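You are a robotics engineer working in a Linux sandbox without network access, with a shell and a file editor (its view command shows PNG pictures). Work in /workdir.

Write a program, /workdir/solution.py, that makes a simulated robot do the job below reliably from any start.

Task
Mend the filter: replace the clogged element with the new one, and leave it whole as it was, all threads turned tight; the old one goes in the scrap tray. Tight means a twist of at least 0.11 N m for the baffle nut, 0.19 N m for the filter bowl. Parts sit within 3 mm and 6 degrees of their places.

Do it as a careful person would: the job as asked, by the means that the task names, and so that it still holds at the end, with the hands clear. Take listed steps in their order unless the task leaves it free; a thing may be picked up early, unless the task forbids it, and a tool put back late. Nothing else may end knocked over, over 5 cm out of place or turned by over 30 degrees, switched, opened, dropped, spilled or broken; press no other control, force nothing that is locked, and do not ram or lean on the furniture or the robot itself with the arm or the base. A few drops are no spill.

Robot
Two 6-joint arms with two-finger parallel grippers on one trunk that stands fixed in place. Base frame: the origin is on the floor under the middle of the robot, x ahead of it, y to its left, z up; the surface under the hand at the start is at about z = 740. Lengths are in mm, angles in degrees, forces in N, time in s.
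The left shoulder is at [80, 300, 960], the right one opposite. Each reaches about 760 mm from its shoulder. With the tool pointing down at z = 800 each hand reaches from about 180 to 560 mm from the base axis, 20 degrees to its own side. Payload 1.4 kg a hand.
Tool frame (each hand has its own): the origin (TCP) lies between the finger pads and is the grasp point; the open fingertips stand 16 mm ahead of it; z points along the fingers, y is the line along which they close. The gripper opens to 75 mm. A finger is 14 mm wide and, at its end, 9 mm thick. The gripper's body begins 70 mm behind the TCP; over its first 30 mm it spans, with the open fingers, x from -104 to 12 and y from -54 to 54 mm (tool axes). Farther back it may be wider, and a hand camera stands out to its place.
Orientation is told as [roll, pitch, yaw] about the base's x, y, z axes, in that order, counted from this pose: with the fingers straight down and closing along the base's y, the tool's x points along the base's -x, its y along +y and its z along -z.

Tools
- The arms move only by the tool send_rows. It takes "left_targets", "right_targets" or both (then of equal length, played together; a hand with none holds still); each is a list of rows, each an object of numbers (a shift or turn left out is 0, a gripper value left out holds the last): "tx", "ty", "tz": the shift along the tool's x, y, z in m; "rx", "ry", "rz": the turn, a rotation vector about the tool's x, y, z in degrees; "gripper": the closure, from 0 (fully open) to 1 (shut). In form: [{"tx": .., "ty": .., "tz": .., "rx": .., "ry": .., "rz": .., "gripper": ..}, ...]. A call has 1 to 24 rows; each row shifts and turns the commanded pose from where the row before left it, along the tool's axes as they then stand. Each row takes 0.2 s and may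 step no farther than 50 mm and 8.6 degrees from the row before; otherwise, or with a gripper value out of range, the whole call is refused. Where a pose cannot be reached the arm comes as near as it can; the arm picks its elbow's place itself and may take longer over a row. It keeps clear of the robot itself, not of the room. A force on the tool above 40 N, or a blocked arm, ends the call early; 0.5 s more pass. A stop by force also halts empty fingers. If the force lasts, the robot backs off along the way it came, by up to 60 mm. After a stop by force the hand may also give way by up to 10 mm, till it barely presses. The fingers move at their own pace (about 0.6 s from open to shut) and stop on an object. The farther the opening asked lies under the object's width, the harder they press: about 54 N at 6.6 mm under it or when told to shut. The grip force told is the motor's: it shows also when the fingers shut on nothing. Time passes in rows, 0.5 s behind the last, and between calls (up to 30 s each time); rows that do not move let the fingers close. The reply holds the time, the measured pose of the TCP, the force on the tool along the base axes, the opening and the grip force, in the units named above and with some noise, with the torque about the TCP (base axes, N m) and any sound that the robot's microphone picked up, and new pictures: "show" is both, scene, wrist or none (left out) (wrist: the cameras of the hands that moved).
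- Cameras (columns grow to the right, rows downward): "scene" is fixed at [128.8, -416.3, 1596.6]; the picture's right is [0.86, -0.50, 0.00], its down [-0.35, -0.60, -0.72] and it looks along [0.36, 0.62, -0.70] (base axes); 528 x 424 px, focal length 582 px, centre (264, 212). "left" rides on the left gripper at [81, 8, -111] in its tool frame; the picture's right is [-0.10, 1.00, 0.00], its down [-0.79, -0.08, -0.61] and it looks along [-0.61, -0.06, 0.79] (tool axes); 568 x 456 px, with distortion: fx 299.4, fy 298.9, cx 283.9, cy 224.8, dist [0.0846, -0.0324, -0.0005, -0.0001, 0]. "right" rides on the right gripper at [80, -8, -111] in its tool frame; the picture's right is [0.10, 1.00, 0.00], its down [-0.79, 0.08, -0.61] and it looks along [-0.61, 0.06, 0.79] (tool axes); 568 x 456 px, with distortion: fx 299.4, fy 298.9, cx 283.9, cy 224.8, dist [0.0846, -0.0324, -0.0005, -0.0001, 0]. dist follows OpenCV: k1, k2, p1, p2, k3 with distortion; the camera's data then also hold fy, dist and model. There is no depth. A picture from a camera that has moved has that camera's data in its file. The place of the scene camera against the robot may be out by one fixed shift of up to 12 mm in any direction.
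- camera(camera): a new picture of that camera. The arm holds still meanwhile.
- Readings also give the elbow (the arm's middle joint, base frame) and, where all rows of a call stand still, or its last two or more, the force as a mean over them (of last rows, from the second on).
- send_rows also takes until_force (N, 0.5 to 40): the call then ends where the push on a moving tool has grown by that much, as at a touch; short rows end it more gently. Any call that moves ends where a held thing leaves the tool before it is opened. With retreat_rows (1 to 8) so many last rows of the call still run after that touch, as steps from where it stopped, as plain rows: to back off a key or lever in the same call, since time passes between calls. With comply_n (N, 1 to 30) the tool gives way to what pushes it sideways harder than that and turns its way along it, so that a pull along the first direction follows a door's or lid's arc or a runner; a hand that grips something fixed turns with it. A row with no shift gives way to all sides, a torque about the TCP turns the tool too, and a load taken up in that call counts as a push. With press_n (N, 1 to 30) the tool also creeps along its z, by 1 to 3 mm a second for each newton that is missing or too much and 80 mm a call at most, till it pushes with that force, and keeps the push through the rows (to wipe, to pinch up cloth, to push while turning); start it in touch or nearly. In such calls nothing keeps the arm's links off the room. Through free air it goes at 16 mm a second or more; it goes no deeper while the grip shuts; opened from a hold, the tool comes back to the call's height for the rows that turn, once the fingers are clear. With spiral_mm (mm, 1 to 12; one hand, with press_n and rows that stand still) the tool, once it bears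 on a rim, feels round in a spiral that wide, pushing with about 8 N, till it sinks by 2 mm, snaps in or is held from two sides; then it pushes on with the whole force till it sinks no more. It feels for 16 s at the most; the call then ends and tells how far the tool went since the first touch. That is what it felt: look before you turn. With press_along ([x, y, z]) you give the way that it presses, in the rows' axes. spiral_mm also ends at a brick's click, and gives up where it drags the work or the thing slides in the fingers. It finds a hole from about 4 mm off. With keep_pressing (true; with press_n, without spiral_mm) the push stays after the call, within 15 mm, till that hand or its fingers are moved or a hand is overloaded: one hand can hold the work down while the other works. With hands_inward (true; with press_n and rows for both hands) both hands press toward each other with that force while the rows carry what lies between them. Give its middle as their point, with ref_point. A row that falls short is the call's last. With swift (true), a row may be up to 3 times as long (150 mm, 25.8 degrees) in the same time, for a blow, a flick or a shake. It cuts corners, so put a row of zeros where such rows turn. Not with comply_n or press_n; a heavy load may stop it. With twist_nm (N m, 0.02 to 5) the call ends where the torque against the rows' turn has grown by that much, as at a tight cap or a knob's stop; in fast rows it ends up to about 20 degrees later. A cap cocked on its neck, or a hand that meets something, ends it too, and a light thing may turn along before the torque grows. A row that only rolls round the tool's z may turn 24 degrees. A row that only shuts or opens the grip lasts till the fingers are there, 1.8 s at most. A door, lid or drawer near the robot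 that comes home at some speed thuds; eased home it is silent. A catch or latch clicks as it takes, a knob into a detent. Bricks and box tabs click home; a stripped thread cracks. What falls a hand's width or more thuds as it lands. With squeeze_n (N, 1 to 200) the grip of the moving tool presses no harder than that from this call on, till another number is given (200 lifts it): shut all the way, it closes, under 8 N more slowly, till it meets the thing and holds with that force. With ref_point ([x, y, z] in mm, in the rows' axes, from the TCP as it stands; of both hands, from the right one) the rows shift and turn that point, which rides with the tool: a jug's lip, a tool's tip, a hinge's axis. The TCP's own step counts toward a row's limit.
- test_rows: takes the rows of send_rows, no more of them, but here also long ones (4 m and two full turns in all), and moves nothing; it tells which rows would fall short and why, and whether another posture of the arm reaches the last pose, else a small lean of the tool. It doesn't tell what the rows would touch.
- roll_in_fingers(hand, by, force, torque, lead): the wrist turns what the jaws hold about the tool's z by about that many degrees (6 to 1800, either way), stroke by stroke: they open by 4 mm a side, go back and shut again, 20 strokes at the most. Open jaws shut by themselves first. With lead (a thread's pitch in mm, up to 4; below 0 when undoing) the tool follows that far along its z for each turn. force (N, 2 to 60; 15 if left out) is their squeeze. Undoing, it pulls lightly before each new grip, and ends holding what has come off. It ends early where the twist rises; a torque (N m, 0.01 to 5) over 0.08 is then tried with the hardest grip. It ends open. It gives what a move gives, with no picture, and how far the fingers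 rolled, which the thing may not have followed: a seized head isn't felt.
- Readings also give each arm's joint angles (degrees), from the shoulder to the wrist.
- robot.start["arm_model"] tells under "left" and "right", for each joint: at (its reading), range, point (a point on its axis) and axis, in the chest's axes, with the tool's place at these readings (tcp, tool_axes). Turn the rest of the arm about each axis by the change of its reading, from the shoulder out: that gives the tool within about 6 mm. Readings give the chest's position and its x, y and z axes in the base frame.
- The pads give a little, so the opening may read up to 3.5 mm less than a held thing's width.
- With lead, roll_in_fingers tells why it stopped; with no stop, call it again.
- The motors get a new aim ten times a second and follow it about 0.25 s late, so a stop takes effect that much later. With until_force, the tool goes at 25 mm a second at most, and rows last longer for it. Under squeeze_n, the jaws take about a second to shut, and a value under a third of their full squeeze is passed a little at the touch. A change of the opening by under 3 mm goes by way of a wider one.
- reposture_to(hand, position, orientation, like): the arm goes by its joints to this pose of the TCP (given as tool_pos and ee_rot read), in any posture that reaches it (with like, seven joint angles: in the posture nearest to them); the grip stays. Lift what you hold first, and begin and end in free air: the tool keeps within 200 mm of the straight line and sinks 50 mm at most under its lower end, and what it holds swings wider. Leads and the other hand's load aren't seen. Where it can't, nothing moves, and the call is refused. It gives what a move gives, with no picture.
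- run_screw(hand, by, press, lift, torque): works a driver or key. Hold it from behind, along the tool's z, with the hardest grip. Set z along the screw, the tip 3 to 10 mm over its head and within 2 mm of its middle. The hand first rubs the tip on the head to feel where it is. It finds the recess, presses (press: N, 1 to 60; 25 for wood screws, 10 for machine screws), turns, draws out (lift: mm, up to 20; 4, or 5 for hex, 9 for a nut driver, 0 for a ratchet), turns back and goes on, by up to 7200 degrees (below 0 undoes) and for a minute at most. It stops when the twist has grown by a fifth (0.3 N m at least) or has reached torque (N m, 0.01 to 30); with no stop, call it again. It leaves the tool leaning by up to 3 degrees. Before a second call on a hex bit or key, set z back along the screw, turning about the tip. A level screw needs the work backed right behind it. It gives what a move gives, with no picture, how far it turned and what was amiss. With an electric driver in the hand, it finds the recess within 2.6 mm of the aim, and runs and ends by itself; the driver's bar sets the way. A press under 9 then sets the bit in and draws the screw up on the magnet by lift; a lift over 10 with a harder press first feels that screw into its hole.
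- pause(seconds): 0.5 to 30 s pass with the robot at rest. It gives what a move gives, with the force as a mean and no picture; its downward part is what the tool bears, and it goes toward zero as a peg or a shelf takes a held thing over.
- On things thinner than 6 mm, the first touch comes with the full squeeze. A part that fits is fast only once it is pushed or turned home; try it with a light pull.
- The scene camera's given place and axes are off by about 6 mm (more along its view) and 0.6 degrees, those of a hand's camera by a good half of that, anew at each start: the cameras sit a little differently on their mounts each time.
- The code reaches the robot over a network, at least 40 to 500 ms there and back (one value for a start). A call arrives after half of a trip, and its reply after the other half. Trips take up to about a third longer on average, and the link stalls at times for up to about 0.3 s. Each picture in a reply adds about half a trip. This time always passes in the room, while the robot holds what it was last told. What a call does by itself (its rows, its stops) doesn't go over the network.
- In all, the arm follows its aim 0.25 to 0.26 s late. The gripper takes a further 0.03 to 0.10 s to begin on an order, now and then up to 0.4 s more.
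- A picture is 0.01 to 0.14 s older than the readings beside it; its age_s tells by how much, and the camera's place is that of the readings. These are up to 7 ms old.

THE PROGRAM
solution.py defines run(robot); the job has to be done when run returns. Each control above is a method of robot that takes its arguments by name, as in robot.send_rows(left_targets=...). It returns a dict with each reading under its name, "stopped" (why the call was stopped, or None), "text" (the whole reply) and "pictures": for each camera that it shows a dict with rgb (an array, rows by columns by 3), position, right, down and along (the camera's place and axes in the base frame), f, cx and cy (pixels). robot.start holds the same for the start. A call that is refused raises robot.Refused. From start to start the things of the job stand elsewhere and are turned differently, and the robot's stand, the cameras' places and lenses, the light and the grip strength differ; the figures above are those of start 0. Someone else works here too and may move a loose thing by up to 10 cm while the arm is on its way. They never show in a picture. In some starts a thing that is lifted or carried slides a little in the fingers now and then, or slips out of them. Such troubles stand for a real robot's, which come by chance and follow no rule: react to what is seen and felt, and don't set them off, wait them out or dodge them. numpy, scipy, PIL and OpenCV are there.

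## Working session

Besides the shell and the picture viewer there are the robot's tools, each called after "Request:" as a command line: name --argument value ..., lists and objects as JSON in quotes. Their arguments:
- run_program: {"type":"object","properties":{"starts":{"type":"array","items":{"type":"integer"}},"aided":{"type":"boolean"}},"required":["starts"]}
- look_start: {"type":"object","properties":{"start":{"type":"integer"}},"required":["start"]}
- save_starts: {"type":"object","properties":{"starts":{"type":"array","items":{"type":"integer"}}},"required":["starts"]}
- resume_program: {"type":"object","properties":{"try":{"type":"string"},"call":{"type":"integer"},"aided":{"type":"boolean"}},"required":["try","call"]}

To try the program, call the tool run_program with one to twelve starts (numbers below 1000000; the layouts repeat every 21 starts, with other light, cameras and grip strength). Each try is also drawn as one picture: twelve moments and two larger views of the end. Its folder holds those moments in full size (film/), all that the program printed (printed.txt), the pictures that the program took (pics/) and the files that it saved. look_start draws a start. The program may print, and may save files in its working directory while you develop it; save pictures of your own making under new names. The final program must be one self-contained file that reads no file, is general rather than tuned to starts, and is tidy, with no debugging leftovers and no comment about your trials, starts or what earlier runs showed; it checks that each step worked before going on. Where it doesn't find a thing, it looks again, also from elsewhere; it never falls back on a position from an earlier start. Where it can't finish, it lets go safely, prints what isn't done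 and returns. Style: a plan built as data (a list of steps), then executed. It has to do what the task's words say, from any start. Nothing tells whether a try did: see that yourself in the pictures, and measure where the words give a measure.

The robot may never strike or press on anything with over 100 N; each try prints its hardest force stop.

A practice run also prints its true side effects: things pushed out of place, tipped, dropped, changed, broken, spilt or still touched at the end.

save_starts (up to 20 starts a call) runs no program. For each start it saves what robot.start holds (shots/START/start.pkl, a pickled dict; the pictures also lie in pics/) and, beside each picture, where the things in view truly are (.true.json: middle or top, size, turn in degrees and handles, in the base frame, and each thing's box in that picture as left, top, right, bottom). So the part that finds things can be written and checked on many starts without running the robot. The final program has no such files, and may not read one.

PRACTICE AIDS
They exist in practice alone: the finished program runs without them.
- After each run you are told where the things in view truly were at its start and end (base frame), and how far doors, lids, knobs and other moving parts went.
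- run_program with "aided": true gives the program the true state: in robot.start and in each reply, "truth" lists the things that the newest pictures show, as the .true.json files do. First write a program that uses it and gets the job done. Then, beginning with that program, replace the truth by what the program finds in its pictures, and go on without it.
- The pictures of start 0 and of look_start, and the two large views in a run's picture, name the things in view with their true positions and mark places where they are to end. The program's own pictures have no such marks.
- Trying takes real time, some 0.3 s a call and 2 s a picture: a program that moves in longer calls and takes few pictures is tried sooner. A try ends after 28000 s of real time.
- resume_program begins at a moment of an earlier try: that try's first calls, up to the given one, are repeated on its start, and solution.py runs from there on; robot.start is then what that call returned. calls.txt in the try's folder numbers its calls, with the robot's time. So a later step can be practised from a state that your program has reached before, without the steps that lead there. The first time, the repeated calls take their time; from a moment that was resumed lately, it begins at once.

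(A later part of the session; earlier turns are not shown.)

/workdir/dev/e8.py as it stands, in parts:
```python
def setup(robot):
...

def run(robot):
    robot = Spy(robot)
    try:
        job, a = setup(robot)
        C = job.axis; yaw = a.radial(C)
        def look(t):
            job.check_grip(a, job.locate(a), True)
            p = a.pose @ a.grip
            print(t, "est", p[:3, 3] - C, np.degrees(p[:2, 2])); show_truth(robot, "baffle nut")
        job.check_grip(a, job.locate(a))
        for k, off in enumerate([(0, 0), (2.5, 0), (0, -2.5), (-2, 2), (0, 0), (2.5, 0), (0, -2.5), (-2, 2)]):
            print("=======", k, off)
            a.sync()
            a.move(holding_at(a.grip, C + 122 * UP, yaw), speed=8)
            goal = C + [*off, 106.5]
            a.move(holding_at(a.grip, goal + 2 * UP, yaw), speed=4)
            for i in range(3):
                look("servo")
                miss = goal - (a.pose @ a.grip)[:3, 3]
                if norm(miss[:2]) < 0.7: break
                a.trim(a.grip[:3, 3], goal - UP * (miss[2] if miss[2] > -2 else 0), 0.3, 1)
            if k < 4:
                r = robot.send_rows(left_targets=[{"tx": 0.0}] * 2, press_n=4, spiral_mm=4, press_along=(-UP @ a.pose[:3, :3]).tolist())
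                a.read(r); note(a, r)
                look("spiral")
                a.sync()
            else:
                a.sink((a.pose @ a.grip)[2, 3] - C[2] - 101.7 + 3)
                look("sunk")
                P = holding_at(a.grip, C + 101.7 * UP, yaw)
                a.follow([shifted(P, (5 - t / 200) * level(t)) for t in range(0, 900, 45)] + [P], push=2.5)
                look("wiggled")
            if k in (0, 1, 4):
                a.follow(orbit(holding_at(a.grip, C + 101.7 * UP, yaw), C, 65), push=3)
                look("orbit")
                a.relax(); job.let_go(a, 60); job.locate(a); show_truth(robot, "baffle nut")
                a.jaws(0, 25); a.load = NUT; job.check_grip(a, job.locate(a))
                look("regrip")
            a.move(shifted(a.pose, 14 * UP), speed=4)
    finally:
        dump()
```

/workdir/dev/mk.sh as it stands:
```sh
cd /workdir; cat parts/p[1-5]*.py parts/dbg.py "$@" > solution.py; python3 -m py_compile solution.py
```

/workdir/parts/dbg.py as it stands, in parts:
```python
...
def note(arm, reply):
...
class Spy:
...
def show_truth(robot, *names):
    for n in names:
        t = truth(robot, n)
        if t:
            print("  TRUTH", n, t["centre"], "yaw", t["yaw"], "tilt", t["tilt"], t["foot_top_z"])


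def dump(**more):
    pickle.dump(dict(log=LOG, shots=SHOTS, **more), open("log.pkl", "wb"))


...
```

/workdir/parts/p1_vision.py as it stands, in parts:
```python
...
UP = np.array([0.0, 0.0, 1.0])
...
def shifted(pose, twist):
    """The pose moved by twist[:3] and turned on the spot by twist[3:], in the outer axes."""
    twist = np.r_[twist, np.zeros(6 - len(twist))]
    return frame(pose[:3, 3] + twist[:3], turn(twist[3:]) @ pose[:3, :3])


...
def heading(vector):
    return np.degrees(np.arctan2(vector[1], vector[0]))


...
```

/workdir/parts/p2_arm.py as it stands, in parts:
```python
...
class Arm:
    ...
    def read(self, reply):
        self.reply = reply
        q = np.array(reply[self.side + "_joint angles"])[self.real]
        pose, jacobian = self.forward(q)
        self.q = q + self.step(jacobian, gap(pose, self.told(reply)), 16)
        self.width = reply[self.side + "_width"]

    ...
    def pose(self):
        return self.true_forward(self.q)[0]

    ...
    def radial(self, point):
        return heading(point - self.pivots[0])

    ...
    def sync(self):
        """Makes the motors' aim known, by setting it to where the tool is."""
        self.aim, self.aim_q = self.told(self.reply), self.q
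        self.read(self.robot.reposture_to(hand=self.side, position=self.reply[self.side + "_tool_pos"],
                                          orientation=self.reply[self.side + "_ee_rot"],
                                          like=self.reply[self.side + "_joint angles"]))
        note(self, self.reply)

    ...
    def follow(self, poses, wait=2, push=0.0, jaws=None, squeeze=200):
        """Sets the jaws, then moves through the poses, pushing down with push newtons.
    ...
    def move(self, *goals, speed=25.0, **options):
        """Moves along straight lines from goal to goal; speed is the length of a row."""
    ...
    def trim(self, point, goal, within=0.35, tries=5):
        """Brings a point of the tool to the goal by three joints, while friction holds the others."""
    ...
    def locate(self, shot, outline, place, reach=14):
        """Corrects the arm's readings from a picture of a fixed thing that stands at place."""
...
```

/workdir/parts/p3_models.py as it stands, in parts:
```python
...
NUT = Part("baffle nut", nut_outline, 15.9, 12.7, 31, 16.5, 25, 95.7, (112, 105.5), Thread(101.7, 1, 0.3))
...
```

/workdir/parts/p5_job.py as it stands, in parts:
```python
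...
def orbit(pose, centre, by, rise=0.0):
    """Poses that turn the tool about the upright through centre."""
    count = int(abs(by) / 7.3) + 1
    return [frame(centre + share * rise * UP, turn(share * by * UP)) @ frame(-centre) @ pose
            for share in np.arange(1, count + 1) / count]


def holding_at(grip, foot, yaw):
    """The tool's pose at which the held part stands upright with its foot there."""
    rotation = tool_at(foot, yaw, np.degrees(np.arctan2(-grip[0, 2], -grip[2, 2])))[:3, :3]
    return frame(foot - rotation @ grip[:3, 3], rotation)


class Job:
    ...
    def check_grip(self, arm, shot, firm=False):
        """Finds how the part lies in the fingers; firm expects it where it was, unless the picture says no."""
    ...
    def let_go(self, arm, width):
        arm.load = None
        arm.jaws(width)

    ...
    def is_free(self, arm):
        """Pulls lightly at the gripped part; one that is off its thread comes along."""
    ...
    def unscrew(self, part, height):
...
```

```bash
cd /workdir && ls runs && grep -v "fit#" runs/014*/printed.txt | cut -c1-330 | head -80
```

```text
003_start2
004_start2
005_start5
006_start2
007_start2
008_start3
009_start3
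010_start3
011_start3
012_start3
013_start3
014_start3
  168 t=433.8 l p=[433.25 -53.69 883.53] lead=[-0.08 -0.42  0.58 -0.59 -0.02  0.07] F=[1.2, -0.9, 0.4] T=[0.02, -0.03, 0.01] w=31.0 g=16.1  
======= 0 (0, 0)
  170 t=435.2 l p=[433.07 -54.19 884.24] lead=[-0.07 -0.02 -0.01  0.01 -0.02 -0.02] F=[-0.1, -0.5, 0.1] T=[0.01, 0.0, -0.01] w=31.0 g=16.0  
  171 t=436.4 l p=[435.9  -53.77 878.21] lead=[-0.21 -0.03  0.68 -1.08  0.55  0.69] F=[-0.1, -1.5, -0.2] T=[0.02, 0.04, -0.01] w=31.0 g=16.1  
  172 t=438.0 l p=[436.1  -55.6  867.21] lead=[-0.15  1.13  1.37 -1.59 -0.05  0.18] F=[0.5, -0.9, 1.1] T=[0.0, 0.06, 0.03] w=31.0 g=15.7  
servo est [ -1.09   0.64 109.27] [ 0.26 -0.57]
  TRUTH baffle nut [436.0, -55.0, 855.0] yaw -158.0 tilt 0 [849.0, 862.0]
  174 t=439.4 l p=[437.03 -55.23 863.4 ] lead=[-0.07  1.14 -0.25 -1.51  0.3   0.01] F=[-1.0, 1.5, 0.7] T=[0.02, 0.0, 0.01] w=31.0 g=16.0  
servo est [ -0.33   1.1  105.37] [ 0.22 -0.83]
  TRUTH baffle nut [437.0, -54.0, 852.0] yaw -158.0 tilt 1 [845.0, 858.0]
  176 t=440.8 l p=[439.1  -57.12 864.62] lead=[ 0.01  1.21 -0.02 -1.08 -0.47  0.02] F=[-1.4, 1.6, -0.4] T=[-0.01, -0.02, -0.01] w=31.0 g=15.7  
servo est [  1.87  -1.11 106.24] [-0.16 -0.36]
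  TRUTH baffle nut [439.0, -57.0, 853.0] yaw -158.0 tilt 1 [846.0, 859.0]
  178 t=442.2 l p=[437.08 -55.49 864.14] lead=[-0.04 -1.09  0.07  0.27 -0.53  0.01] F=[0.5, 0.8, 0.3] T=[0.0, -0.02, 0.04] w=31.0 g=16.1  
  179 t=460.9 l p=[437.06 -57.69 860.06] lead=[-0.24 -0.97 -1.42  2.56 -0.64 -0.24] F=[1.8, 1.2, 5.4] T=[-0.15, 0.22, -0.12] w=30.8 g=16.2  ['the left tool went since the first touch: [0.2, -0.2, -0.7]']
spiral est [  0.54  -0.06 101.71] [-0.31 -0.13]
  TRUTH baffle nut [437.0, -55.0, 848.0] yaw -155.0 tilt 0 [842.0, 855.0]
  181 t=462.1 l p=[438.57 -55.16 859.94] lead=[ 0.05  0.03  0.01 -0.08 -0.1   0.02] F=[-0.1, 2.3, 2.5] T=[-0.22, 0.17, -0.04] w=30.8 g=16.2  
  182 t=466.0 l p=[452.76 -46.32 860.49] lead=[ 1.03  2.06 -0.26  2.73 -3.21  0.41] F=[2.1, 3.3, 4.1] T=[-0.03, -0.02, -0.03] w=11.9 g=5.5  
Traceback (most recent call last):
  File "solution.py", line 1387, in run
    a.follow(orbit(holding_at(a.grip, C + 101.7 * UP, yaw), C, 65), push=3)
    ~~~~~~~~^^^^^^^^^^^^^^^^^^^^^^^^^^^^^^^^^^^^^^^^^^^^^^^^^^^^^^^^^^^^^^^
  File "solution.py", line 486, in follow
    self.call(rows, wait, **({} if jaws is None else {"squeeze_n": squeeze}))
    ~~~~~~~~~^^^^^^^^^^^^^^^^^^^^^^^^^^^^^^^^^^^^^^^^^^^^^^^^^^^^^^^^^^^^^^^^
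  File "solution.py", line 439, in call
    raise Trouble(f"the {self.load.name} slipped out of the fingers")
<run_path>.Trouble: the baffle nut slipped out of the fingers
```

```bash
cd /workdir && python3 - <<'E'
s=open('dev/e8.py').read()
head=s[:s.index("def run(robot):")]
open('dev/setup.py','w').write(head)
open('dev/e9.py','w').write(head+'''
def run(robot):
    robot = Spy(robot)
    try:
        job, a = setup(robot)
        C = job.axis; yaw = a.radial(C)
        def look(t):
            job.check_grip(a, job.locate(a), True)
            p = a.pose @ a.grip
            print(t, "est", p[:3, 3] - C, np.degrees(p[:2, 2]), "grip", a.grip[:3, 3]); show_truth(robot, "baffle nut")
        job.check_grip(a, job.locate(a))
        for k, off in enumerate([(0, 0), (2.5, 0), (0, -2.5), (-2, 2), (0, 3.5)]):
            print("=======", k, off)
            a.sync()
            a.move(holding_at(a.grip, C + 122 * UP, yaw), speed=8)
            goal = C + [*off, 106.5]
            a.move(holding_at(a.grip, goal + 2 * UP, yaw), speed=4)
            for i in range(2):
                look("servo")
                miss = goal - (a.pose @ a.grip)[:3, 3]
                if norm(miss[:2]) < 1: break
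                a.trim(a.grip[:3, 3], goal - UP * (miss[2] if miss[2] > -2 else 0), 0.3, 1)
            look("before")
            r = robot.send_rows(left_targets=[{"tx": 0.0}] * 2, press_n=4, spiral_mm=4, press_along=(-UP @ a.pose[:3, :3]).tolist())
            a.read(r); note(a, r)
            look("spiral")
            a.sync()
            if k == 0:
                print("free?", a.follow([shifted(a.pose, 4 * UP), shifted(a.pose, 8 * UP)]))
                look("lifted")
                a.move(holding_at(a.grip, C + 104 * UP, yaw), speed=4)
                r = robot.send_rows(left_targets=[{"tx": 0.0}] * 2, press_n=4, spiral_mm=4, press_along=(-UP @ a.pose[:3, :3]).tolist())
                a.read(r); note(a, r)
                look("spiral")
                a.sync()
            a.follow(orbit(holding_at(a.grip, C + 101.7 * UP, yaw), C, -55), push=2.0)
            look("orbit")
            free = job.is_free(a)
            print("free", free)
            look("tested")
            if not free:
                job.let_go(a, 60); job.locate(a); show_truth(robot, "baffle nut")
                job.unscrew(NUT, 101.0)
                look("unscrewed")
            a.move(holding_at(a.grip, C + 122 * UP, heading(-a.pose[:3, 0])), speed=8)
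    finally:
        dump()
''')
E
sh dev/mk.sh dev/e9.py
```

```text
(no output)
```

Request:
resume_program --try "runs/008_start3" --call 167 --aided true

```text
start 3: the program ran to its end; ended at 750 s after 154 calls; force stops 0; side effects: filter baffle is still touched; picture: runs/015_start3/film.png
truly, at the start (base frame, mm): element middle [283.0, -1.0, 756.0], turned -79.0 degrees; baffle nut middle [437.0, -55.0, 842.0], turned -135.0 degrees; filter bowl middle [437.0, -55.0, 844.0], turned -135.0 degrees; scrap tray top [600.0, 65.0, 744.0], turned -135.0 degrees; leaflet middle [600.0, -344.0, 873.0], turned -143.0 degrees; scrap tray middle [600.0, 65.0, 757.0], turned -135.0 degrees
truly, at the end (base frame, mm): element middle [283.0, -1.0, 756.0], turned -79.0 degrees; baffle nut middle [435.0, -56.0, 868.0], turned 135.0 degrees; filter bowl middle [282.0, -48.0, 786.0], turned -132.0 degrees; clogged element middle [437.0, -54.0, 820.0], turned -136.0 degrees; scrap tray top [600.0, 65.0, 744.0], turned -135.0 degrees; leaflet middle [600.0, -344.0, 873.0], turned -143.0 degrees; scrap tray middle [600.0, 65.0, 757.0], turned -135.0 degrees
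 0.01] w=31.1 g=26.0  
  fit#41 locate x=[0.74 0.26 1.04 0.07 0.02 0.03] share=0.90 n=62 merit=0.84
  fit#41 near x=[-0.    0.02  0.01 -0.01  0.03  0.  ] share=0.84 n=27 merit=0.83
servo est [  1.54   1.15 108.98] [-0.03  0.41] grip [ 6.35 -0.1  12.89]
  TRUTH baffle nut [438.0, -54.0, 856.0] yaw -169.0 tilt 0 [849.0, 862.0]
  312 t=723.1 l p=[438.56 -51.97 862.81] lead=[ 0.01  1.26  0.    1.04  0.55 -0.03] F=[0.1, 0.0, 0.8] T=[0.0, 0.0, 0.0] w=31.1 g=25.6  
  fit#42 locate x=[-0.04 -0.52  0.45 -0.02  0.03 -0.06] share=0.94 n=65 merit=0.87
  fit#42 near x=[-0.01  0.01  0.01 -0.01  0.06  0.  ] share=0.88 n=28 merit=0.86
before est [  2.13   1.91 108.93] [-0.1   0.06] grip [ 6.35 -0.09 12.88]
  TRUTH baffle nut [438.0, -53.0, 856.0] yaw -169.0 tilt 0 [849.0, 862.0]
  314 t=741.5 l p=[433.34 -53.76 857.4 ] lead=[-1.03  4.21 -7.92  9.81 -1.35 -0.8 ] F=[1.3, -1.1, 4.7] T=[-0.03, -0.04, 0.05] w=31.1 g=25.7  ['the left tool went since the first touch: [-1.9, 0.0, -0.1]']
  fit#43 locate x=[ 2.51  1.91 -0.52  0.19 -0.1   0.35] share=0.96 n=67 merit=0.85
  fit#43 near x=[-0.04  0.02  0.    0.02 -0.01  0.  ] share=0.69 n=22 merit=0.68
spiral est [  0.36   2.21 102.64] [-3.83  1.62] grip [ 6.39 -0.07 12.85]
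  TRUTH baffle nut [436.0, -52.0, 849.0] yaw -168.0 tilt 4 [841.0, 858.0]
  316 t=742.9 l p=[436.91 -51.48 857.59] lead=[ 0.06  0.06  0.01  0.1  -0.12  0.17] F=[-0.6, -0.1, 1.6] T=[0.0, -0.01, 0.01] w=31.1 g=25.8  
  317 t=745.7 l p=[437.84 -55.89 856.16] lead=[-0.26  2.16 -0.89  2.15 -0.1  -0.91] F=[-2.8, 0.6, 1.0] T=[0.01, -0.01, 0.05] w=31.1 g=26.5  
  fit#44 locate x=[-0.74 -1.44  1.68 -0.5  -0.53 -0.15] share=1.00 n=48 merit=0.85
  fit#44 near x=[-0.04  0.01  0.05 -0.   -0.02 -0.  ] share=0.75 n=24 merit=0.74
orbit est [  0.12  -3.29 103.57] [-0.54  0.93] grip [ 6.4  -0.06 12.79]
  TRUTH baffle nut [436.0, -58.0, 850.0] yaw 136.0 tilt 1 [843.0, 856.0]
  319 t=747.6 l p=[437.26 -57.95 866.34] lead=[-0.05 -1.47 -0.33  0.22  0.03  0.33] F=[0.1, -0.7, -1.1] T=[-0.01, -0.04, -0.04] w=31.1 g=26.2  
    rise 8.5
free True
  fit#45 locate x=[-0.29  0.91 -1.72  0.09  0.07  0.06] share=0.91 n=42 merit=0.83
  fit#45 near x=[-0.04  0.01  0.04  0.03  0.02 -0.  ] share=1.00 n=32 merit=0.96
tested est [  0.01  -2.93 110.39] [-0.55  0.79] grip [ 6.41 -0.05 12.74]
  TRUTH baffle nut [436.0, -58.0, 856.0] yaw 136.0 tilt 1 [849.0, 863.0]
  321 t=749.5 l p=[436.07 -53.58 874.97] lead=[-0.22  1.17 -0.92  0.47 -0.06 -0.7 ] F=[-3.0, 2.0, -1.2] T=[-0.03, 0.01, 0.03] w=31.1 g=25.8
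```

```bash
cd /workdir && grep -v "fit#" runs/015*/printed.txt | cut -c1-260
```

```text
  168 t=433.8 l p=[433.54 -53.96 884.11] lead=[-0.08 -0.41  0.67 -0.6  -0.02  0.07] F=[1.0, -0.7, 0.3] T=[0.01, -0.04, 0.01] w=31.0 g=16.1  
======= 0 (0, 0)
  170 t=435.2 l p=[433.29 -54.41 884.71] lead=[-0.06 -0.02 -0.01 -0.02 -0.01 -0.02] F=[0.3, -0.5, -0.2] T=[0.01, 0.02, 0.01] w=31.0 g=16.3  
  171 t=436.4 l p=[435.17 -53.62 878.46] lead=[-0.23 -1.25  0.72 -1.31  0.65  0.73] F=[0.3, -1.3, -1.0] T=[0.03, -0.01, 0.0] w=31.0 g=15.5  
  172 t=438.2 l p=[435.82 -56.01 866.08] lead=[-0.15  1.2   0.93 -1.03  0.06  0.5 ] F=[-0.1, 0.3, 0.3] T=[0.01, 0.02, 0.0] w=31.0 g=16.0  
servo est [ -1.29   0.05 108.36] [ 0.25 -0.27] grip [ 9.94  0.04 15.22]
  TRUTH baffle nut [436.0, -55.0, 855.0] yaw -158.0 tilt 0 [848.0, 861.0]
  174 t=439.8 l p=[436.46 -55.6  865.17] lead=[-0.02  1.07  0.01 -1.26  0.7   0.03] F=[-1.1, 0.7, 0.5] T=[0.0, 0.01, -0.04] w=31.0 g=16.1  
servo est [ -1.33   0.47 106.93] [ 0.33 -0.44] grip [ 9.95  0.03 15.2 ]
  TRUTH baffle nut [436.0, -55.0, 853.0] yaw -158.0 tilt 0 [847.0, 860.0]
  176 t=441.7 l p=[438.08 -55.38 865.28] lead=[-0.02  1.11 -0.01 -1.28  0.46  0.  ] F=[-2.0, 0.4, -0.2] T=[0.0, 0.0, 0.0] w=31.0 g=16.3  
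before est [  0.48   0.51 107.08] [-0.02 -0.61] grip [ 9.91  0.03 15.22]
  TRUTH baffle nut [437.0, -55.0, 853.0] yaw -158.0 tilt 1 [847.0, 860.0]
  178 t=448.0 l p=[447.8  -64.48 857.37] lead=[-0.16  0.36 -1.99  5.05  0.06 -0.03] F=[0.6, 0.0, 1.7] T=[0.0, 0.02, 0.01] w=31.1 g=15.5 stopped in row 2 (left hand): it sank and bears again, or is held from two sides; the commanded pose is now the measured one
spiral est [11.87 -8.13 98.63] [-2.89  1.62] grip [ 9.91  0.03 15.22]
  TRUTH baffle nut [448.0, -63.0, 845.0] yaw -149.0 tilt 21 [832.0, 859.0]
  180 t=449.4 l p=[449.21 -63.06 857.03] lead=[ 0.06  0.03 -0.02  0.08  0.02  0.02] F=[0.2, 0.4, 0.5] T=[0.0, 0.02, -0.02] w=31.1 g=16.0  
  181 t=450.9 l p=[448.53 -61.81 860.13] lead=[ 0.04 -1.73 -0.95  0.65 -0.02  0.01] F=[0.4, 0.0, -1.2] T=[-0.04, 0.03, 0.01] w=31.1 g=15.8  
free? None
lifted est [ 10.44  -6.84 101.02] [-2.53  1.18] grip [ 9.91  0.03 15.22]
  TRUTH baffle nut [447.0, -62.0, 848.0] yaw -149.0 tilt 21 [834.0, 861.0]
  183 t=453.0 l p=[439.92 -56.45 859.07] lead=[-0.13 -1.67 -1.    1.57 -0.71 -0.01] F=[0.6, -1.2, -1.7] T=[-0.03, -0.05, 0.03] w=31.1 g=15.9  
  184 t=471.8 l p=[437.72 -59.78 857.7 ] lead=[ -0.88   3.39 -13.41  16.88  -1.84  -0.54] F=[1.7, -0.7, 4.1] T=[0.01, -0.07, -0.06] w=30.4 g=15.9  ['the left tool went since the first touch: [-0.2, -0.6, 0.3]']
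spiral est [  5.    -5.05 101.07] [-6.79  5.09] grip [ 9.91  0.03 15.22]
  TRUTH baffle nut [441.0, -60.0, 848.0] yaw -148.0 tilt 17 [836.0, 860.0]
  186 t=473.3 l p=[442.21 -58.82 860.31] lead=[ 0.08  0.03  0.12  0.08 -0.21 -0.  ] F=[0.9, -0.2, 2.6] T=[0.03, 0.04, 0.0] w=30.4 g=15.9  
  187 t=476.1 l p=[437.87 -57.42 857.19] lead=[-0.27  1.84 -0.89  2.27 -0.2  -0.46] F=[-1.9, 1.4, 0.2] T=[-0.03, -0.05, 0.07] w=30.5 g=15.8  
orbit est [ -0.08  -3.15 100.56] [-0.97  0.79] grip [ 9.91  0.03 15.22]
  TRUTH baffle nut [436.0, -59.0, 847.0] yaw 157.0 tilt 25 [833.0, 862.0]
  189 t=478.0 l p=[436.15 -59.27 862.28] lead=[-0.06 -1.43 -1.54  1.5   0.02  0.21] F=[-0.7, 0.2, -1.3] T=[-0.04, -0.02, 0.02] w=30.5 g=16.2  
    rise 3.6
  190 t=479.1 l p=[435.79 -58.99 862.67] lead=[-0.   -0.09  0.29 -0.41 -0.   -0.04] F=[-0.2, 0.9, 0.4] T=[-0.01, 0.01, 0.02] w=30.5 g=15.8  
free False
tested est [ -0.87  -2.   103.64] [-0.81  0.61] grip [ 9.91  0.03 15.22]
  TRUTH baffle nut [435.0, -58.0, 850.0] yaw 157.0 tilt 26 [836.0, 865.0]
  192 t=480.9 l p=[435.74 -57.78 861.78] lead=[-0.   -0.09  0.29 -0.41 -0.   -0.04] F=[-1.1, 0.3, -0.5] T=[-0.02, -0.04, 0.0] w=60.4 g=0.1  
  TRUTH baffle nut [437.0, -55.0, 846.0] yaw 155.0 tilt 0 [840.0, 853.0]
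  194 t=482.8 l p=[435.95 -54.06 856.  ] lead=[-0.2   1.45 -1.54  1.04 -0.67 -0.82] F=[-3.0, 1.9, 0.0] T=[0.0, -0.03, 0.06] w=60.4 g=0.0  
  195 t=483.6 l p=[435.61 -54.48 856.91] lead=[-0.06  0.02  0.17 -0.2  -0.    0.11] F=[0.5, 0.3, 0.1] T=[0.01, -0.03, -0.02] w=60.4 g=0.1  
  197 t=485.0 l p=[435.83 -55.04 856.73] lead=[-0.07 -1.15  0.02 -0.73  0.57 -0.  ] F=[-0.2, -0.8, -1.2] T=[0.0, 0.02, 0.0] w=60.4 g=0.0  
  198 t=486.0 l p=[436.37 -54.49 856.8 ] lead=[ 0.07 -1.24  0.   -0.89  0.79 -0.01] F=[-0.4, -0.3, -0.7] T=[0.01, 0.02, 0.0] w=60.4 g=0.0  
  199 t=492.3 l p=[436.49 -54.89 856.67] lead=[ 0.19  1.8  -2.17  2.01  0.81  2.04] F=[-2.6, 3.0, 0.3] T=[0.2, 0.13, -0.06] w=30.5 g=25.8  
  200 t=493.8 l p=[436.98 -54.13 858.13] lead=[ 0.05 -1.6  -1.69  1.57 -0.22 -0.6 ] F=[0.2, 2.4, -6.6] T=[0.22, -0.03, 0.04] w=30.5 g=25.5  
    rise 1.5
  201 t=494.7 l p=[437.46 -54.05 857.45] lead=[ 0.06 -0.09  0.02  0.09  0.05 -0.02] F=[1.4, -0.3, 0.7] T=[0.28, 0.08, 0.03] w=30.5 g=25.3  
  202 t=499.8 l p=[435.24 -54.73 857.6 ] lead=[-0.34  1.65 -1.62  1.08 -0.78 -1.13] F=[-3.3, 2.0, -0.6] T=[-0.01, -0.03, 0.02] w=59.6 g=0.1  
  203 t=506.0 l p=[437.46 -54.55 857.72] lead=[ 0.17  1.89 -2.27  2.14  0.42  1.76] F=[-1.3, 1.4, -0.7] T=[0.2, 0.14, -0.04] w=31.0 g=25.3  
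  204 t=507.4 l p=[437.94 -54.29 859.37] lead=[ 0.06 -1.6  -1.64  1.62 -0.05 -0.43] F=[1.0, 0.4, -6.1] T=[0.03, -0.1, -0.02] w=31.0 g=24.9  
    rise 1.6
  205 t=508.2 l p=[438.13 -54.27 858.54] lead=[ 0.03 -0.09 -0.01  0.08  0.04  0.01] F=[1.6, 0.3, -4.0] T=[0.04, -0.04, 0.01] w=31.0 g=25.4  
  206 t=513.5 l p=[435.02 -54.2  857.89] lead=[-0.24  1.62 -1.59  0.85 -0.54 -0.71] F=[-3.5, 1.8, -0.3] T=[-0.02, -0.01, 0.02] w=59.9 g=0.1  
  207 t=519.8 l p=[437.38 -54.67 858.04] lead=[ 0.35  1.25 -0.92  0.94  1.    1.65] F=[-0.8, 2.6, 0.2] T=[0.12, 0.26, -0.02] w=30.5 g=25.9  
  208 t=521.3 l p=[437.74 -53.88 859.35] lead=[ 0.03 -1.32 -2.26  2.06 -0.21 -0.42] F=[0.7, 3.4, -8.1] T=[-0.04, -0.07, 0.01] w=30.3 g=25.6  
    rise 1.3
  209 t=522.1 l p=[437.96 -54.1  858.6 ] lead=[ 0.01 -0.12  0.06  0.05  0.03 -0.09] F=[1.7, 1.3, -1.8] T=[-0.03, -0.02, 0.0] w=30.3 g=25.6  
  210 t=527.2 l p=[435.12 -55.24 857.94] lead=[-0.32  1.65 -1.66  1.17 -0.54 -1.03] F=[-3.3, 2.0, -0.1] T=[0.02, -0.01, 0.02] w=60.1 g=0.1  
  211 t=533.3 l p=[437.85 -54.55 859.05] lead=[ 0.26  1.27 -0.82  0.92  0.6   1.93] F=[-1.7, 2.0, -0.4] T=[0.26, 0.08, 0.0] w=30.3 g=25.6  
  212 t=534.7 l p=[438.   -53.79 860.51] lead=[ 0.05 -1.47 -1.92  1.73 -0.08 -0.31] F=[-0.3, 2.5, -9.2] T=[-0.07, -0.12, -0.02] w=30.3 g=25.3  
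    rise 1.5
  213 t=535.5 l p=[438.27 -54.03 859.73] lead=[ 0.01 -0.1   0.    0.11  0.   -0.09] F=[0.5, 1.1, -3.2] T=[0.14, 0.02, 0.02] w=30.3 g=25.0  
  214 t=540.6 l p=[435.22 -55.13 858.16] lead=[-0.34  1.43 -1.17  0.67 -0.65 -0.72] F=[-4.2, 1.4, -1.2] T=[-0.04, -0.02, 0.0] w=60.6 g=0.0  
  215 t=541.5 l p=[434.98 -55.5  858.49] lead=[-0.06 -0.01  0.09 -0.1  -0.01  0.17] F=[0.2, -0.5, 0.4] T=[0.03, 0.02, 0.01] w=60.6 g=0.0  
  217 t=542.9 l p=[435.61 -54.74 858.46] lead=[-0.08  1.12 -0.01 -0.84  0.49 -0.02] F=[-0.8, 0.4, 0.0] T=[0.01, 0.06, 0.01] w=60.6 g=0.0  
  218 t=544.0 l p=[436.03 -54.45 857.94] lead=[ 0.05  1.1  -0.01 -1.08  0.72  0.02] F=[-2.2, 2.2, -0.7] T=[0.03, 0.0, -0.01] w=60.6 g=0.0  
  219 t=550.3 l p=[437.32 -54.66 858.02] lead=[ 0.26  1.41 -1.3   1.32  0.75  1.98] F=[-0.1, 0.3, -0.3] T=[0.22, 0.16, -0.05] w=30.8 g=25.7  
  220 t=551.8 l p=[437.67 -53.67 859.6 ] lead=[ 0.11 -1.25 -2.3   2.08 -0.01 -0.23] F=[0.0, 1.4, -8.1] T=[0.06, -0.09, -0.01] w=30.8 g=25.8  
    rise 1.6
  221 t=552.6 l p=[438.   -54.05 858.67] lead=[-0.   -0.17  0.1   0.07 -0.01 -0.09] F=[2.3, -1.8, -2.3] T=[0.13, 0.03, -0.01] w=30.8 g=26.4  
  222 t=557.7 l p=[435.85 -54.54 858.04] lead=[-0.25  1.45 -1.24  0.73 -0.65 -0.63] F=[-4.2, 2.2, -0.2] T=[0.02, -0.03, 0.03] w=60.1 g=0.0  
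  223 t=563.8 l p=[437.76 -54.09 859.34] lead=[ 0.27  1.56 -1.3   1.17  0.52  1.57] F=[-2.3, 3.6, -0.8] T=[-0.02, 0.02, -0.02] w=30.3 g=25.4  
  224 t=565.2 l p=[438.3  -53.78 863.54] lead=[ 0.08 -1.29 -1.64  1.49  0.   -0.42] F=[0.3, 0.6, -0.5] T=[-0.06, -0.01, -0.05] w=30.2 g=25.9  
    rise 4.2
unscrewed est [  0.62   0.81 104.15] [-0.24  0.09] grip [ 8.57 -0.17 13.8 ]
  TRUTH baffle nut [436.0, -54.0, 852.0] yaw -149.0 tilt 1 [845.0, 859.0]
  226 t=567.2 l p=[436.46 -52.36 875.92] lead=[ 0.06 -1.41 -1.02  0.34 -0.7   0.05] F=[-1.0, 0.3, -1.3] T=[0.05, -0.04, -0.02] w=30.2 g=25.8  
======= 1 (2.5, 0)
  227 t=568.0 l p=[436.71 -51.85 875.13] lead=[ 0.05 -0.09 -0.   -0.   -0.02  0.  ] F=[-1.1, 0.5, -0.7] T=[0.0, 0.03, 0.0] w=30.2 g=26.1  
  228 t=570.9 l p=[435.14 -54.44 872.69] lead=[-0.22 -1.78  0.73 -0.87 -0.38 -0.82] F=[2.9, -1.5, -0.4] T=[0.0, 0.0, 0.04] w=30.2 g=26.0  
  229 t=572.5 l p=[437.62 -55.72 863.85] lead=[-0.34  1.04  1.2  -1.36  0.14 -0.86] F=[-0.5, -0.2, 0.6] T=[0.02, -0.03, 0.05] w=30.2 g=25.7  
servo est [ -1.46  -1.49 110.58] [1.14 0.06] grip [ 8.57 -0.06 13.74]
  TRUTH baffle nut [435.0, -57.0, 857.0] yaw 146.0 tilt 1 [850.0, 864.0]
  231 t=573.9 l p=[441.79 -58.74 868.66] lead=[-0.06  1.61 -0.02 -0.65  0.69 -0.09] F=[-0.4, 0.8, 1.1] T=[0.0, 0.03, -0.03] w=30.2 g=25.7  
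servo est [  4.7   -2.73 111.85] [-0.29  0.15] grip [ 8.62 -0.03 13.67]
  TRUTH baffle nut [441.0, -58.0, 858.0] yaw 147.0 tilt 0 [851.0, 864.0]
  233 t=575.4 l p=[440.73 -56.26 859.96] lead=[-0.07  1.22  0.01  0.98  0.44 -0.01] F=[-0.8, -0.1, 0.1] T=[-0.02, -0.03, -0.03] w=30.2 g=26.1  
before est [  3.79  -0.62 104.4 ] [ 0.29 -0.8 ] grip [ 8.68 -0.01 13.6 ]
  TRUTH baffle nut [440.0, -56.0, 851.0] yaw 147.0 tilt 1 [844.0, 858.0]
  235 t=593.9 l p=[435.73 -57.17 858.19] lead=[-0.97  4.65 -7.86  9.18 -1.16 -1.23] F=[2.8, -1.1, 2.4] T=[-0.03, 0.04, -0.01] w=30.0 g=24.6  ['the left tool went since the first touch: [-2.8, 0.0, -0.8]']
spiral est [  1.14  -0.54 101.34] [-2.66  1.  ] grip [ 9.2  -0.1  14.26]
  TRUTH baffle nut [437.0, -55.0, 848.0] yaw 153.0 tilt 0 [842.0, 855.0]
  237 t=595.1 l p=[439.18 -55.48 859.29] lead=[ 0.11  0.06  0.03  0.14 -0.03  0.01] F=[1.2, -1.0, 0.4] T=[-0.04, 0.07, 0.0] w=30.0 g=24.5  
  238 t=598.0 l p=[438.05 -54.59 857.69] lead=[-0.08  2.08 -0.87  1.85 -0.4  -1.26] F=[-2.3, 0.8, 1.8] T=[0.11, 0.27, 0.06] w=30.2 g=24.3  
orbit est [  0.51   0.01 102.14] [-0.15  0.5 ] grip [ 9.14 -0.07 13.85]
  TRUTH baffle nut [437.0, -55.0, 848.0] yaw 96.0 tilt 0 [842.0, 855.0]
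  240 t=599.8 l p=[437.45 -55.86 860.71] lead=[ 0.04 -1.48 -1.86  1.96  0.14  0.13] F=[-1.2, -0.1, -8.1] T=[-0.12, 0.09, -0.03] w=30.2 g=24.3  
    rise 2.0
  241 t=600.6 l p=[437.15 -56.5  860.11] lead=[-0.09 -0.08  0.01  0.08 -0.04 -0.03] F=[0.8, -1.1, -2.8] T=[-0.01, 0.2, -0.01] w=30.2 g=24.4  
free False
tested est [  0.51   0.27 102.33] [-0.11  0.58] grip [ 9.25 -0.06 13.7 ]
  TRUTH baffle nut [437.0, -55.0, 848.0] yaw 96.0 tilt 0 [842.0, 855.0]
  243 t=602.3 l p=[437.37 -55.6  858.76] lead=[-0.08 -0.09  0.01  0.09 -0.04 -0.03] F=[-0.5, -0.2, 0.4] T=[0.01, -0.03, -0.03] w=60.4 g=0.2  
  TRUTH baffle nut [437.0, -55.0, 848.0] yaw 96.0 tilt 0 [842.0, 855.0]
  245 t=604.0 l p=[435.62 -55.09 855.83] lead=[-0.36  1.29 -1.26  0.96 -0.83 -1.09] F=[-4.0, 2.3, -0.6] T=[0.01, 0.01, 0.0] w=60.4 g=0.1  
  246 t=604.9 l p=[435.35 -55.36 856.26] lead=[-0.05  0.01  0.09 -0.13  0.01  0.18] F=[0.2, -1.1, -0.6] T=[0.0, 0.01, -0.01] w=60.4 g=0.1  
  248 t=606.3 l p=[436.22 -55.1  857.58] lead=[-0.01 -1.06  0.01 -0.67  0.66 -0.08] F=[1.2, 0.1, 0.3] T=[0.01, 0.02, -0.01] w=60.4 g=0.0  
  249 t=612.8 l p=[438.07 -53.95 856.83] lead=[ 0.29  1.38 -1.39  1.22  0.38  0.65] F=[-1.9, 4.5, 0.2] T=[-0.01, -0.03, -0.02] w=30.7 g=25.5  
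  250 t=614.3 l p=[438.61 -53.51 866.42] lead=[ 0.07 -1.27 -0.44  0.24 -0.03 -0.02] F=[0.2, -1.4, -0.4] T=[-0.03, 0.0, 0.0] w=30.7 g=25.5  
    rise 9.6
unscrewed est [  0.19  -0.08 109.76] [-0.13 -0.11] grip [ 8.18 -0.13 12.08]
  TRUTH baffle nut [436.0, -55.0, 857.0] yaw -134.0 tilt 0 [850.0, 863.0]
  252 t=616.1 l p=[439.18 -53.77 873.53] lead=[-0.04 -1.48 -1.1   1.08 -0.62 -0.09] F=[0.7, -0.7, -0.7] T=[-0.01, -0.05, 0.01] w=30.7 g=25.1  
======= 2 (0, -2.5)
  253 t=616.9 l p=[438.56 -53.35 872.59] lead=[-0.04 -0.09 -0.03 -0.11 -0.07  0.02] F=[-0.7, -0.3, -0.1] T=[-0.02, 0.01, 0.02] w=30.7 g=25.9  
  254 t=619.8 l p=[435.31 -54.55 872.16] lead=[-0.34 -1.53  0.55 -0.81 -0.82 -0.97] F=[2.3, -2.0, 0.3] T=[0.03, -0.02, 0.03] w=30.7 g=25.5  
  255 t=621.4 l p=[434.97 -57.95 862.26] lead=[-0.03  1.4   0.54 -0.86 -0.13 -0.68] F=[0.0, 0.3, -0.4] T=[-0.01, 0.03, -0.01] w=30.7 g=25.2  
servo est [ -2.7   -0.44 108.86] [ 0.69 -0.28] grip [ 8.19 -0.06 12.07]
  TRUTH baffle nut [434.0, -55.0, 855.0] yaw 161.0 tilt 1 [849.0, 862.0]
  257 t=622.9 l p=[436.17 -55.87 857.74] lead=[ 0.08  1.12 -0.01 -1.41  0.59 -0.01] F=[-0.1, 2.0, 0.3] T=[0.0, 0.04, -0.05] w=30.7 g=25.2  
servo est [ -2.3   -0.74 103.16] [ 0.93 -0.44] grip [ 8.22 -0.04 12.04]
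  TRUTH baffle nut [434.0, -56.0, 850.0] yaw 161.0 tilt 1 [843.0, 856.0]
  259 t=624.4 l p=[437.87 -56.56 856.61] lead=[-0.03  1.05 -0.01 -1.67  0.1   0.03] F=[-1.8, 1.9, 0.5] T=[-0.18, 0.11, -0.02] w=30.5 g=26.0  
before est [  0.2    0.23 101.96] [ 0.31 -0.58] grip [ 8.27 -0.02 11.94]
  TRUTH baffle nut [437.0, -55.0, 848.0] yaw 162.0 tilt 0 [842.0, 855.0]
  261 t=642.7 l p=[437.59 -56.71 856.52] lead=[-0.35  1.82 -1.67  0.25 -0.72 -0.74] F=[1.0, 0.0, 3.8] T=[-0.04, 0.2, 0.03] w=30.7 g=24.9  ['the left tool went since the first touch: [0.2, -0.3, -0.4]']
spiral est [  0.67  -0.06 101.75] [-0.6  -0.21] grip [ 8.23 -0.06 11.93]
  TRUTH baffle nut [437.0, -55.0, 848.0] yaw 160.0 tilt 0 [842.0, 855.0]
  263 t=644.0 l p=[439.13 -55.34 856.43] lead=[ 0.09  0.02  0.01  0.02 -0.02  0.  ] F=[-0.2, 1.5, 1.7] T=[-0.13, 0.17, 0.02] w=30.7 g=25.2  
  264 t=646.9 l p=[437.54 -54.13 854.98] lead=[-0.13  2.14 -0.93  1.64 -0.74 -1.14] F=[-1.9, 2.6, 2.5] T=[0.15, 0.15, 0.08] w=30.7 g=25.0  
orbit est [  0.54   0.3  102.25] [-0.48  0.24] grip [ 8.24 -0.07 11.68]
  TRUTH baffle nut [437.0, -55.0, 848.0] yaw 104.0 tilt 0 [842.0, 855.0]
  266 t=648.8 l p=[437.16 -56.3  858.49] lead=[ 0.   -1.43 -1.94  2.03  0.12  0.07] F=[0.0, -1.3, -7.3] T=[-0.06, 0.08, 0.02] w=30.7 g=24.9  
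    rise 2.0
  267 t=649.6 l p=[437.27 -56.31 857.64] lead=[-0.   -0.1  -0.01  0.08 -0.03  0.  ] F=[0.6, -0.1, -2.9] T=[0.05, 0.17, -0.03] w=30.7 g=24.4  
free False
tested est [  0.53   0.56 102.47] [-0.45  0.39] grip [ 8.33 -0.07 11.58]
  TRUTH baffle nut [437.0, -55.0, 848.0] yaw 104.0 tilt 0 [842.0, 855.0]
  269 t=651.2 l p=[437.23 -55.85 856.5 ] lead=[-0.   -0.11 -0.02  0.08 -0.03  0.01] F=[-0.6, -0.1, -0.4] T=[-0.01, 0.05, -0.02] w=59.4 g=0.0  
  TRUTH baffle nut [437.0, -55.0, 848.0] yaw 104.0 tilt 0 [842.0, 855.0]
  271 t=653.1 l p=[436.22 -54.24 857.26] lead=[-0.27  1.65 -1.59  1.08 -0.89 -0.75] F=[-3.2, 1.8, 0.3] T=[0.02, -0.01, 0.02] w=59.4 g=0.0  
  272 t=654.0 l p=[435.84 -54.98 858.02] lead=[-0.06 -0.13  0.41 -0.38  0.12  0.19] F=[-1.1, 1.0, 0.4] T=[-0.01, -0.02, -0.03] w=59.4 g=0.1  
  274 t=655.3 l p=[436.15 -55.23 857.51] lead=[-0.    1.06 -0.01 -0.48  0.75  0.  ] F=[-2.5, 1.3, -0.3] T=[-0.02, 0.01, 0.03] w=59.4 g=0.0  
  275 t=661.6 l p=[437.27 -54.53 857.36] lead=[ 0.34  1.75 -1.9   1.7   0.92  1.35] F=[-1.8, 2.8, 0.0] T=[-0.05, 0.02, 0.0] w=31.0 g=25.1  
  276 t=663.0 l p=[436.76 -53.14 864.51] lead=[ 0.05 -1.36 -0.79  0.23 -0.08 -0.51] F=[-1.2, 1.0, -1.2] T=[-0.02, -0.01, 0.0] w=31.0 g=25.2  
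    rise 7.2
unscrewed est [ -0.09   1.77 106.53] [ 0.12 -0.17] grip [ 8.12 -0.04 13.5 ]
  TRUTH baffle nut [436.0, -54.0, 854.0] yaw -126.0 tilt 1 [848.0, 861.0]
  278 t=664.8 l p=[437.39 -54.29 877.3 ] lead=[ 0.27  1.23 -0.9   0.64  0.06 -0.01] F=[-2.0, 4.1, -0.2] T=[-0.02, -0.03, -0.03] w=31.0 g=25.5  
======= 3 (-2, 2)
  279 t=665.6 l p=[437.47 -53.29 877.45] lead=[ 0.09 -0.13  0.3  -0.39  0.02  0.08] F=[-0.4, 1.4, 0.4] T=[0.02, -0.05, 0.01] w=31.0 g=24.8  
  280 t=668.5 l p=[434.39 -54.53 872.25] lead=[-0.29 -1.72  0.65 -0.85 -0.52 -1.01] F=[2.8, -1.8, -0.5] T=[0.01, 0.03, 0.01] w=31.0 g=25.3  
  281 t=670.1 l p=[433.4  -51.92 860.05] lead=[-0.2  -1.51  0.49 -0.61  0.14 -0.45] F=[2.1, -2.6, 0.2] T=[0.05, 0.02, 0.01] w=31.0 g=25.1  
servo est [ -6.5    2.8  104.68] [ 0.97 -0.66] grip [ 8.16  0.   13.51]
  TRUTH baffle nut [430.0, -53.0, 851.0] yaw 169.0 tilt 1 [844.0, 858.0]
  283 t=671.5 l p=[433.93 -52.87 859.88] lead=[-0.05  1.06 -0.03 -0.88  0.52 -0.07] F=[-0.4, 0.9, 0.9] T=[-0.03, 0.02, 0.0] w=31.0 g=25.4  
servo est [ -2.89   2.48 105.5 ] [ 0.2  -0.73] grip [ 8.2   0.01 13.47]
  TRUTH baffle nut [434.0, -53.0, 852.0] yaw 169.0 tilt 0 [845.0, 859.0]
  285 t=672.9 l p=[434.41 -53.03 860.89] lead=[-0.04  1.05  0.02 -1.12  0.51 -0.02] F=[-1.7, 1.4, 0.7] T=[0.0, 0.01, 0.0] w=31.0 g=25.8  
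before est [ -2.71   2.75 105.29] [ 0.31 -0.87] grip [ 8.2   0.01 13.43]
  TRUTH baffle nut [434.0, -53.0, 852.0] yaw 169.0 tilt 1 [845.0, 858.0]
  287 t=691.2 l p=[435.11 -56.44 858.08] lead=[-0.41  0.63 -0.16  0.02 -0.08 -1.  ] F=[-0.3, 0.6, 3.9] T=[-0.07, 0.19, -0.02] w=30.3 g=21.9  ['the left tool went since the first touch: [0.1, -0.1, -0.2]']
spiral est [ -0.21   0.54 102.29] [ 0.04 -0.64] grip [ 7.7   0.02 13.3 ]
  TRUTH baffle nut [437.0, -55.0, 848.0] yaw -179.0 tilt 0 [842.0, 855.0]
  289 t=692.5 l p=[437.15 -54.21 857.96] lead=[ 0.09  0.04  0.   -0.02  0.11  0.05] F=[-0.2, 0.0, 1.2] T=[-0.11, 0.08, -0.01] w=30.3 g=21.4  
  290 t=695.1 l p=[437.09 -52.48 856.42] lead=[-0.02  2.28 -1.11  1.67 -0.4  -1.38] F=[-1.7, 1.5, 2.2] T=[0.13, 0.23, 0.06] w=30.3 g=21.6  
orbit est [  0.69   1.18 102.74] [-0.41  0.26] grip [ 7.62  0.03 13.34]
  TRUTH baffle nut [437.0, -55.0, 848.0] yaw 126.0 tilt 0 [842.0, 855.0]
  292 t=697.0 l p=[437.84 -53.51 860.15] lead=[ 0.05 -1.5  -1.81  1.89  0.09  0.2 ] F=[-1.2, -0.3, -9.2] T=[-0.07, -0.01, 0.0] w=30.3 g=21.6  
    rise 2.0
  293 t=697.8 l p=[437.97 -53.76 859.58] lead=[-0.03 -0.08  0.01  0.09 -0.05 -0.02] F=[1.1, -1.9, -2.2] T=[-0.05, 0.13, -0.02] w=30.3 g=21.9  
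free False
tested est [  0.68   1.27 102.87] [-0.4   0.21] grip [ 7.59  0.02 13.38]
  TRUTH baffle nut [437.0, -55.0, 848.0] yaw 126.0 tilt 0 [842.0, 855.0]
  295 t=699.7 l p=[437.61 -53.45 858.18] lead=[-0.02 -0.09  0.01  0.1  -0.06 -0.01] F=[0.7, -1.6, -0.3] T=[0.02, 0.0, -0.01] w=60.3 g=0.0  
  TRUTH baffle nut [437.0, -55.0, 848.0] yaw 126.0 tilt 0 [842.0, 855.0]
  297 t=701.4 l p=[435.57 -54.53 855.72] lead=[-0.23  1.27 -1.28  0.81 -0.53 -0.66] F=[-1.9, 2.1, -0.7] T=[0.0, 0.01, 0.04] w=60.3 g=0.0  
  298 t=702.2 l p=[435.09 -54.8  856.26] lead=[-0.05  0.07  0.   -0.09  0.02  0.12] F=[0.1, -0.5, -0.2] T=[0.0, 0.05, -0.02] w=60.3 g=0.0  
  300 t=703.7 l p=[435.92 -55.21 856.23] lead=[-0.03 -1.24  0.04 -0.67  0.71 -0.03] F=[0.9, -0.4, 0.5] T=[0.0, 0.02, -0.02] w=60.3 g=0.0  
  301 t=704.7 l p=[436.29 -54.92 856.4 ] lead=[ 0.02 -1.37 -0.02 -0.74  0.92  0.  ] F=[-1.7, 1.6, -0.2] T=[-0.05, 0.0, -0.02] w=60.3 g=0.1  
  302 t=711.0 l p=[436.47 -54.4  857.19] lead=[ 0.34  1.36 -1.13  0.85  1.08  1.25] F=[-2.7, 2.8, 0.2] T=[-0.04, 0.02, -0.04] w=31.2 g=20.6  
  303 t=713.0 l p=[438.51 -54.76 866.68] lead=[ 0.09 -1.36 -0.37  0.52 -0.19 -0.5 ] F=[0.6, -1.3, -0.4] T=[0.0, -0.07, 0.05] w=31.1 g=26.0  
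    rise 9.5
unscrewed est [  2.87   0.75 110.91] [-0.57  0.13] grip [ 6.3  -0.22 12.96]
  TRUTH baffle nut [438.0, -55.0, 859.0] yaw -104.0 tilt 1 [852.0, 866.0]
  305 t=714.8 l p=[435.95 -53.18 873.08] lead=[ 0.27 -1.33 -1.43  0.96 -0.78  0.71] F=[-0.1, 1.4, -1.8] T=[-0.01, -0.04, 0.0] w=31.1 g=26.0  
======= 4 (0, 3.5)
  306 t=715.6 l p=[436.4  -52.38 872.28] lead=[ 0.09 -0.07 -0.05  0.04 -0.    0.07] F=[1.4, -0.7, -0.1] T=[0.01, 0.01, 0.02] w=31.1 g=25.6  
  307 t=718.4 l p=[434.33 -53.75 871.13] lead=[-0.33 -1.72  0.66 -0.7  -0.65 -0.61] F=[2.5, -1.9, 0.8] T=[0.0, 0.0, 0.05] w=31.1 g=26.5  
  308 t=720.1 l p=[434.2  -49.72 861.  ] lead=[-0.2  -1.41  0.92 -1.26 -0.33 -0.49] F=[2.1, -1.9, 0.5] T=[0.02, -0.02, 0.04] w=31.1 g=26.2  
servo est [ -4.59   4.31 106.86] [ 1.29 -0.16] grip [ 6.36 -0.13 12.9 ]
  TRUTH baffle nut [432.0, -51.0, 854.0] yaw -169.0 tilt 2 [847.0, 861.0]
  310 t=721.7 l p=[437.23 -53.42 862.29] lead=[-0.07  1.12 -0.07 -0.63  0.76 -0.06] F=[-0.1, 0.3, -0.6] T=[0.01, 0.02, 0.01] w=31.1 g=26.0  
servo est [  1.54   1.15 108.98] [-0.03  0.41] grip [ 6.35 -0.1  12.89]
  TRUTH baffle nut [438.0, -54.0, 856.0] yaw -169.0 tilt 0 [849.0, 862.0]
  312 t=723.1 l p=[438.56 -51.97 862.81] lead=[ 0.01  1.26  0.    1.04  0.55 -0.03] F=[0.1, 0.0, 0.8] T=[0.0, 0.0, 0.0] w=31.1 g=25.6  
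before est [  2.13   1.91 108.93] [-0.1   0.06] grip [ 6.35 -0.09 12.88]
  TRUTH baffle nut [438.0, -53.0, 856.0] yaw -169.0 tilt 0 [849.0, 862.0]
  314 t=741.5 l p=[433.34 -53.76 857.4 ] lead=[-1.03  4.21 -7.92  9.81 -1.35 -0.8 ] F=[1.3, -1.1, 4.7] T=[-0.03, -0.04, 0.05] w=31.1 g=25.7  ['the left tool went since the first touch: [-1.9, 0.0, -0.1]']
spiral est [  0.36   2.21 102.64] [-3.83  1.62] grip [ 6.39 -0.07 12.85]
  TRUTH baffle nut [436.0, -52.0, 849.0] yaw -168.0 tilt 4 [841.0, 858.0]
  316 t=742.9 l p=[436.91 -51.48 857.59] lead=[ 0.06  0.06  0.01  0.1  -0.12  0.17] F=[-0.6, -0.1, 1.6] T=[0.0, -0.01, 0.01] w=31.1 g=25.8  
  317 t=745.7 l p=[437.84 -55.89 856.16] lead=[-0.26  2.16 -0.89  2.15 -0.1  -0.91] F=[-2.8, 0.6, 1.0] T=[0.01, -0.01, 0.05] w=31.1 g=26.5  
orbit est [  0.12  -3.29 103.57] [-0.54  0.93] grip [ 6.4  -0.06 12.79]
  TRUTH baffle nut [436.0, -58.0, 850.0] yaw 136.0 tilt 1 [843.0, 856.0]
  319 t=747.6 l p=[437.26 -57.95 866.34] lead=[-0.05 -1.47 -0.33  0.22  0.03  0.33] F=[0.1, -0.7, -1.1] T=[-0.01, -0.04, -0.04] w=31.1 g=26.2  
    rise 8.5
free True
tested est [  0.01  -2.93 110.39] [-0.55  0.79] grip [ 6.41 -0.05 12.74]
  TRUTH baffle nut [436.0, -58.0, 856.0] yaw 136.0 tilt 1 [849.0, 863.0]
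  321 t=749.5 l p=[436.07 -53.58 874.97] lead=[-0.22  1.17 -0.92  0.47 -0.06 -0.7 ] F=[-3.0, 2.0, -1.2] T=[-0.03, 0.01, 0.03] w=31.1 g=25.8  
```

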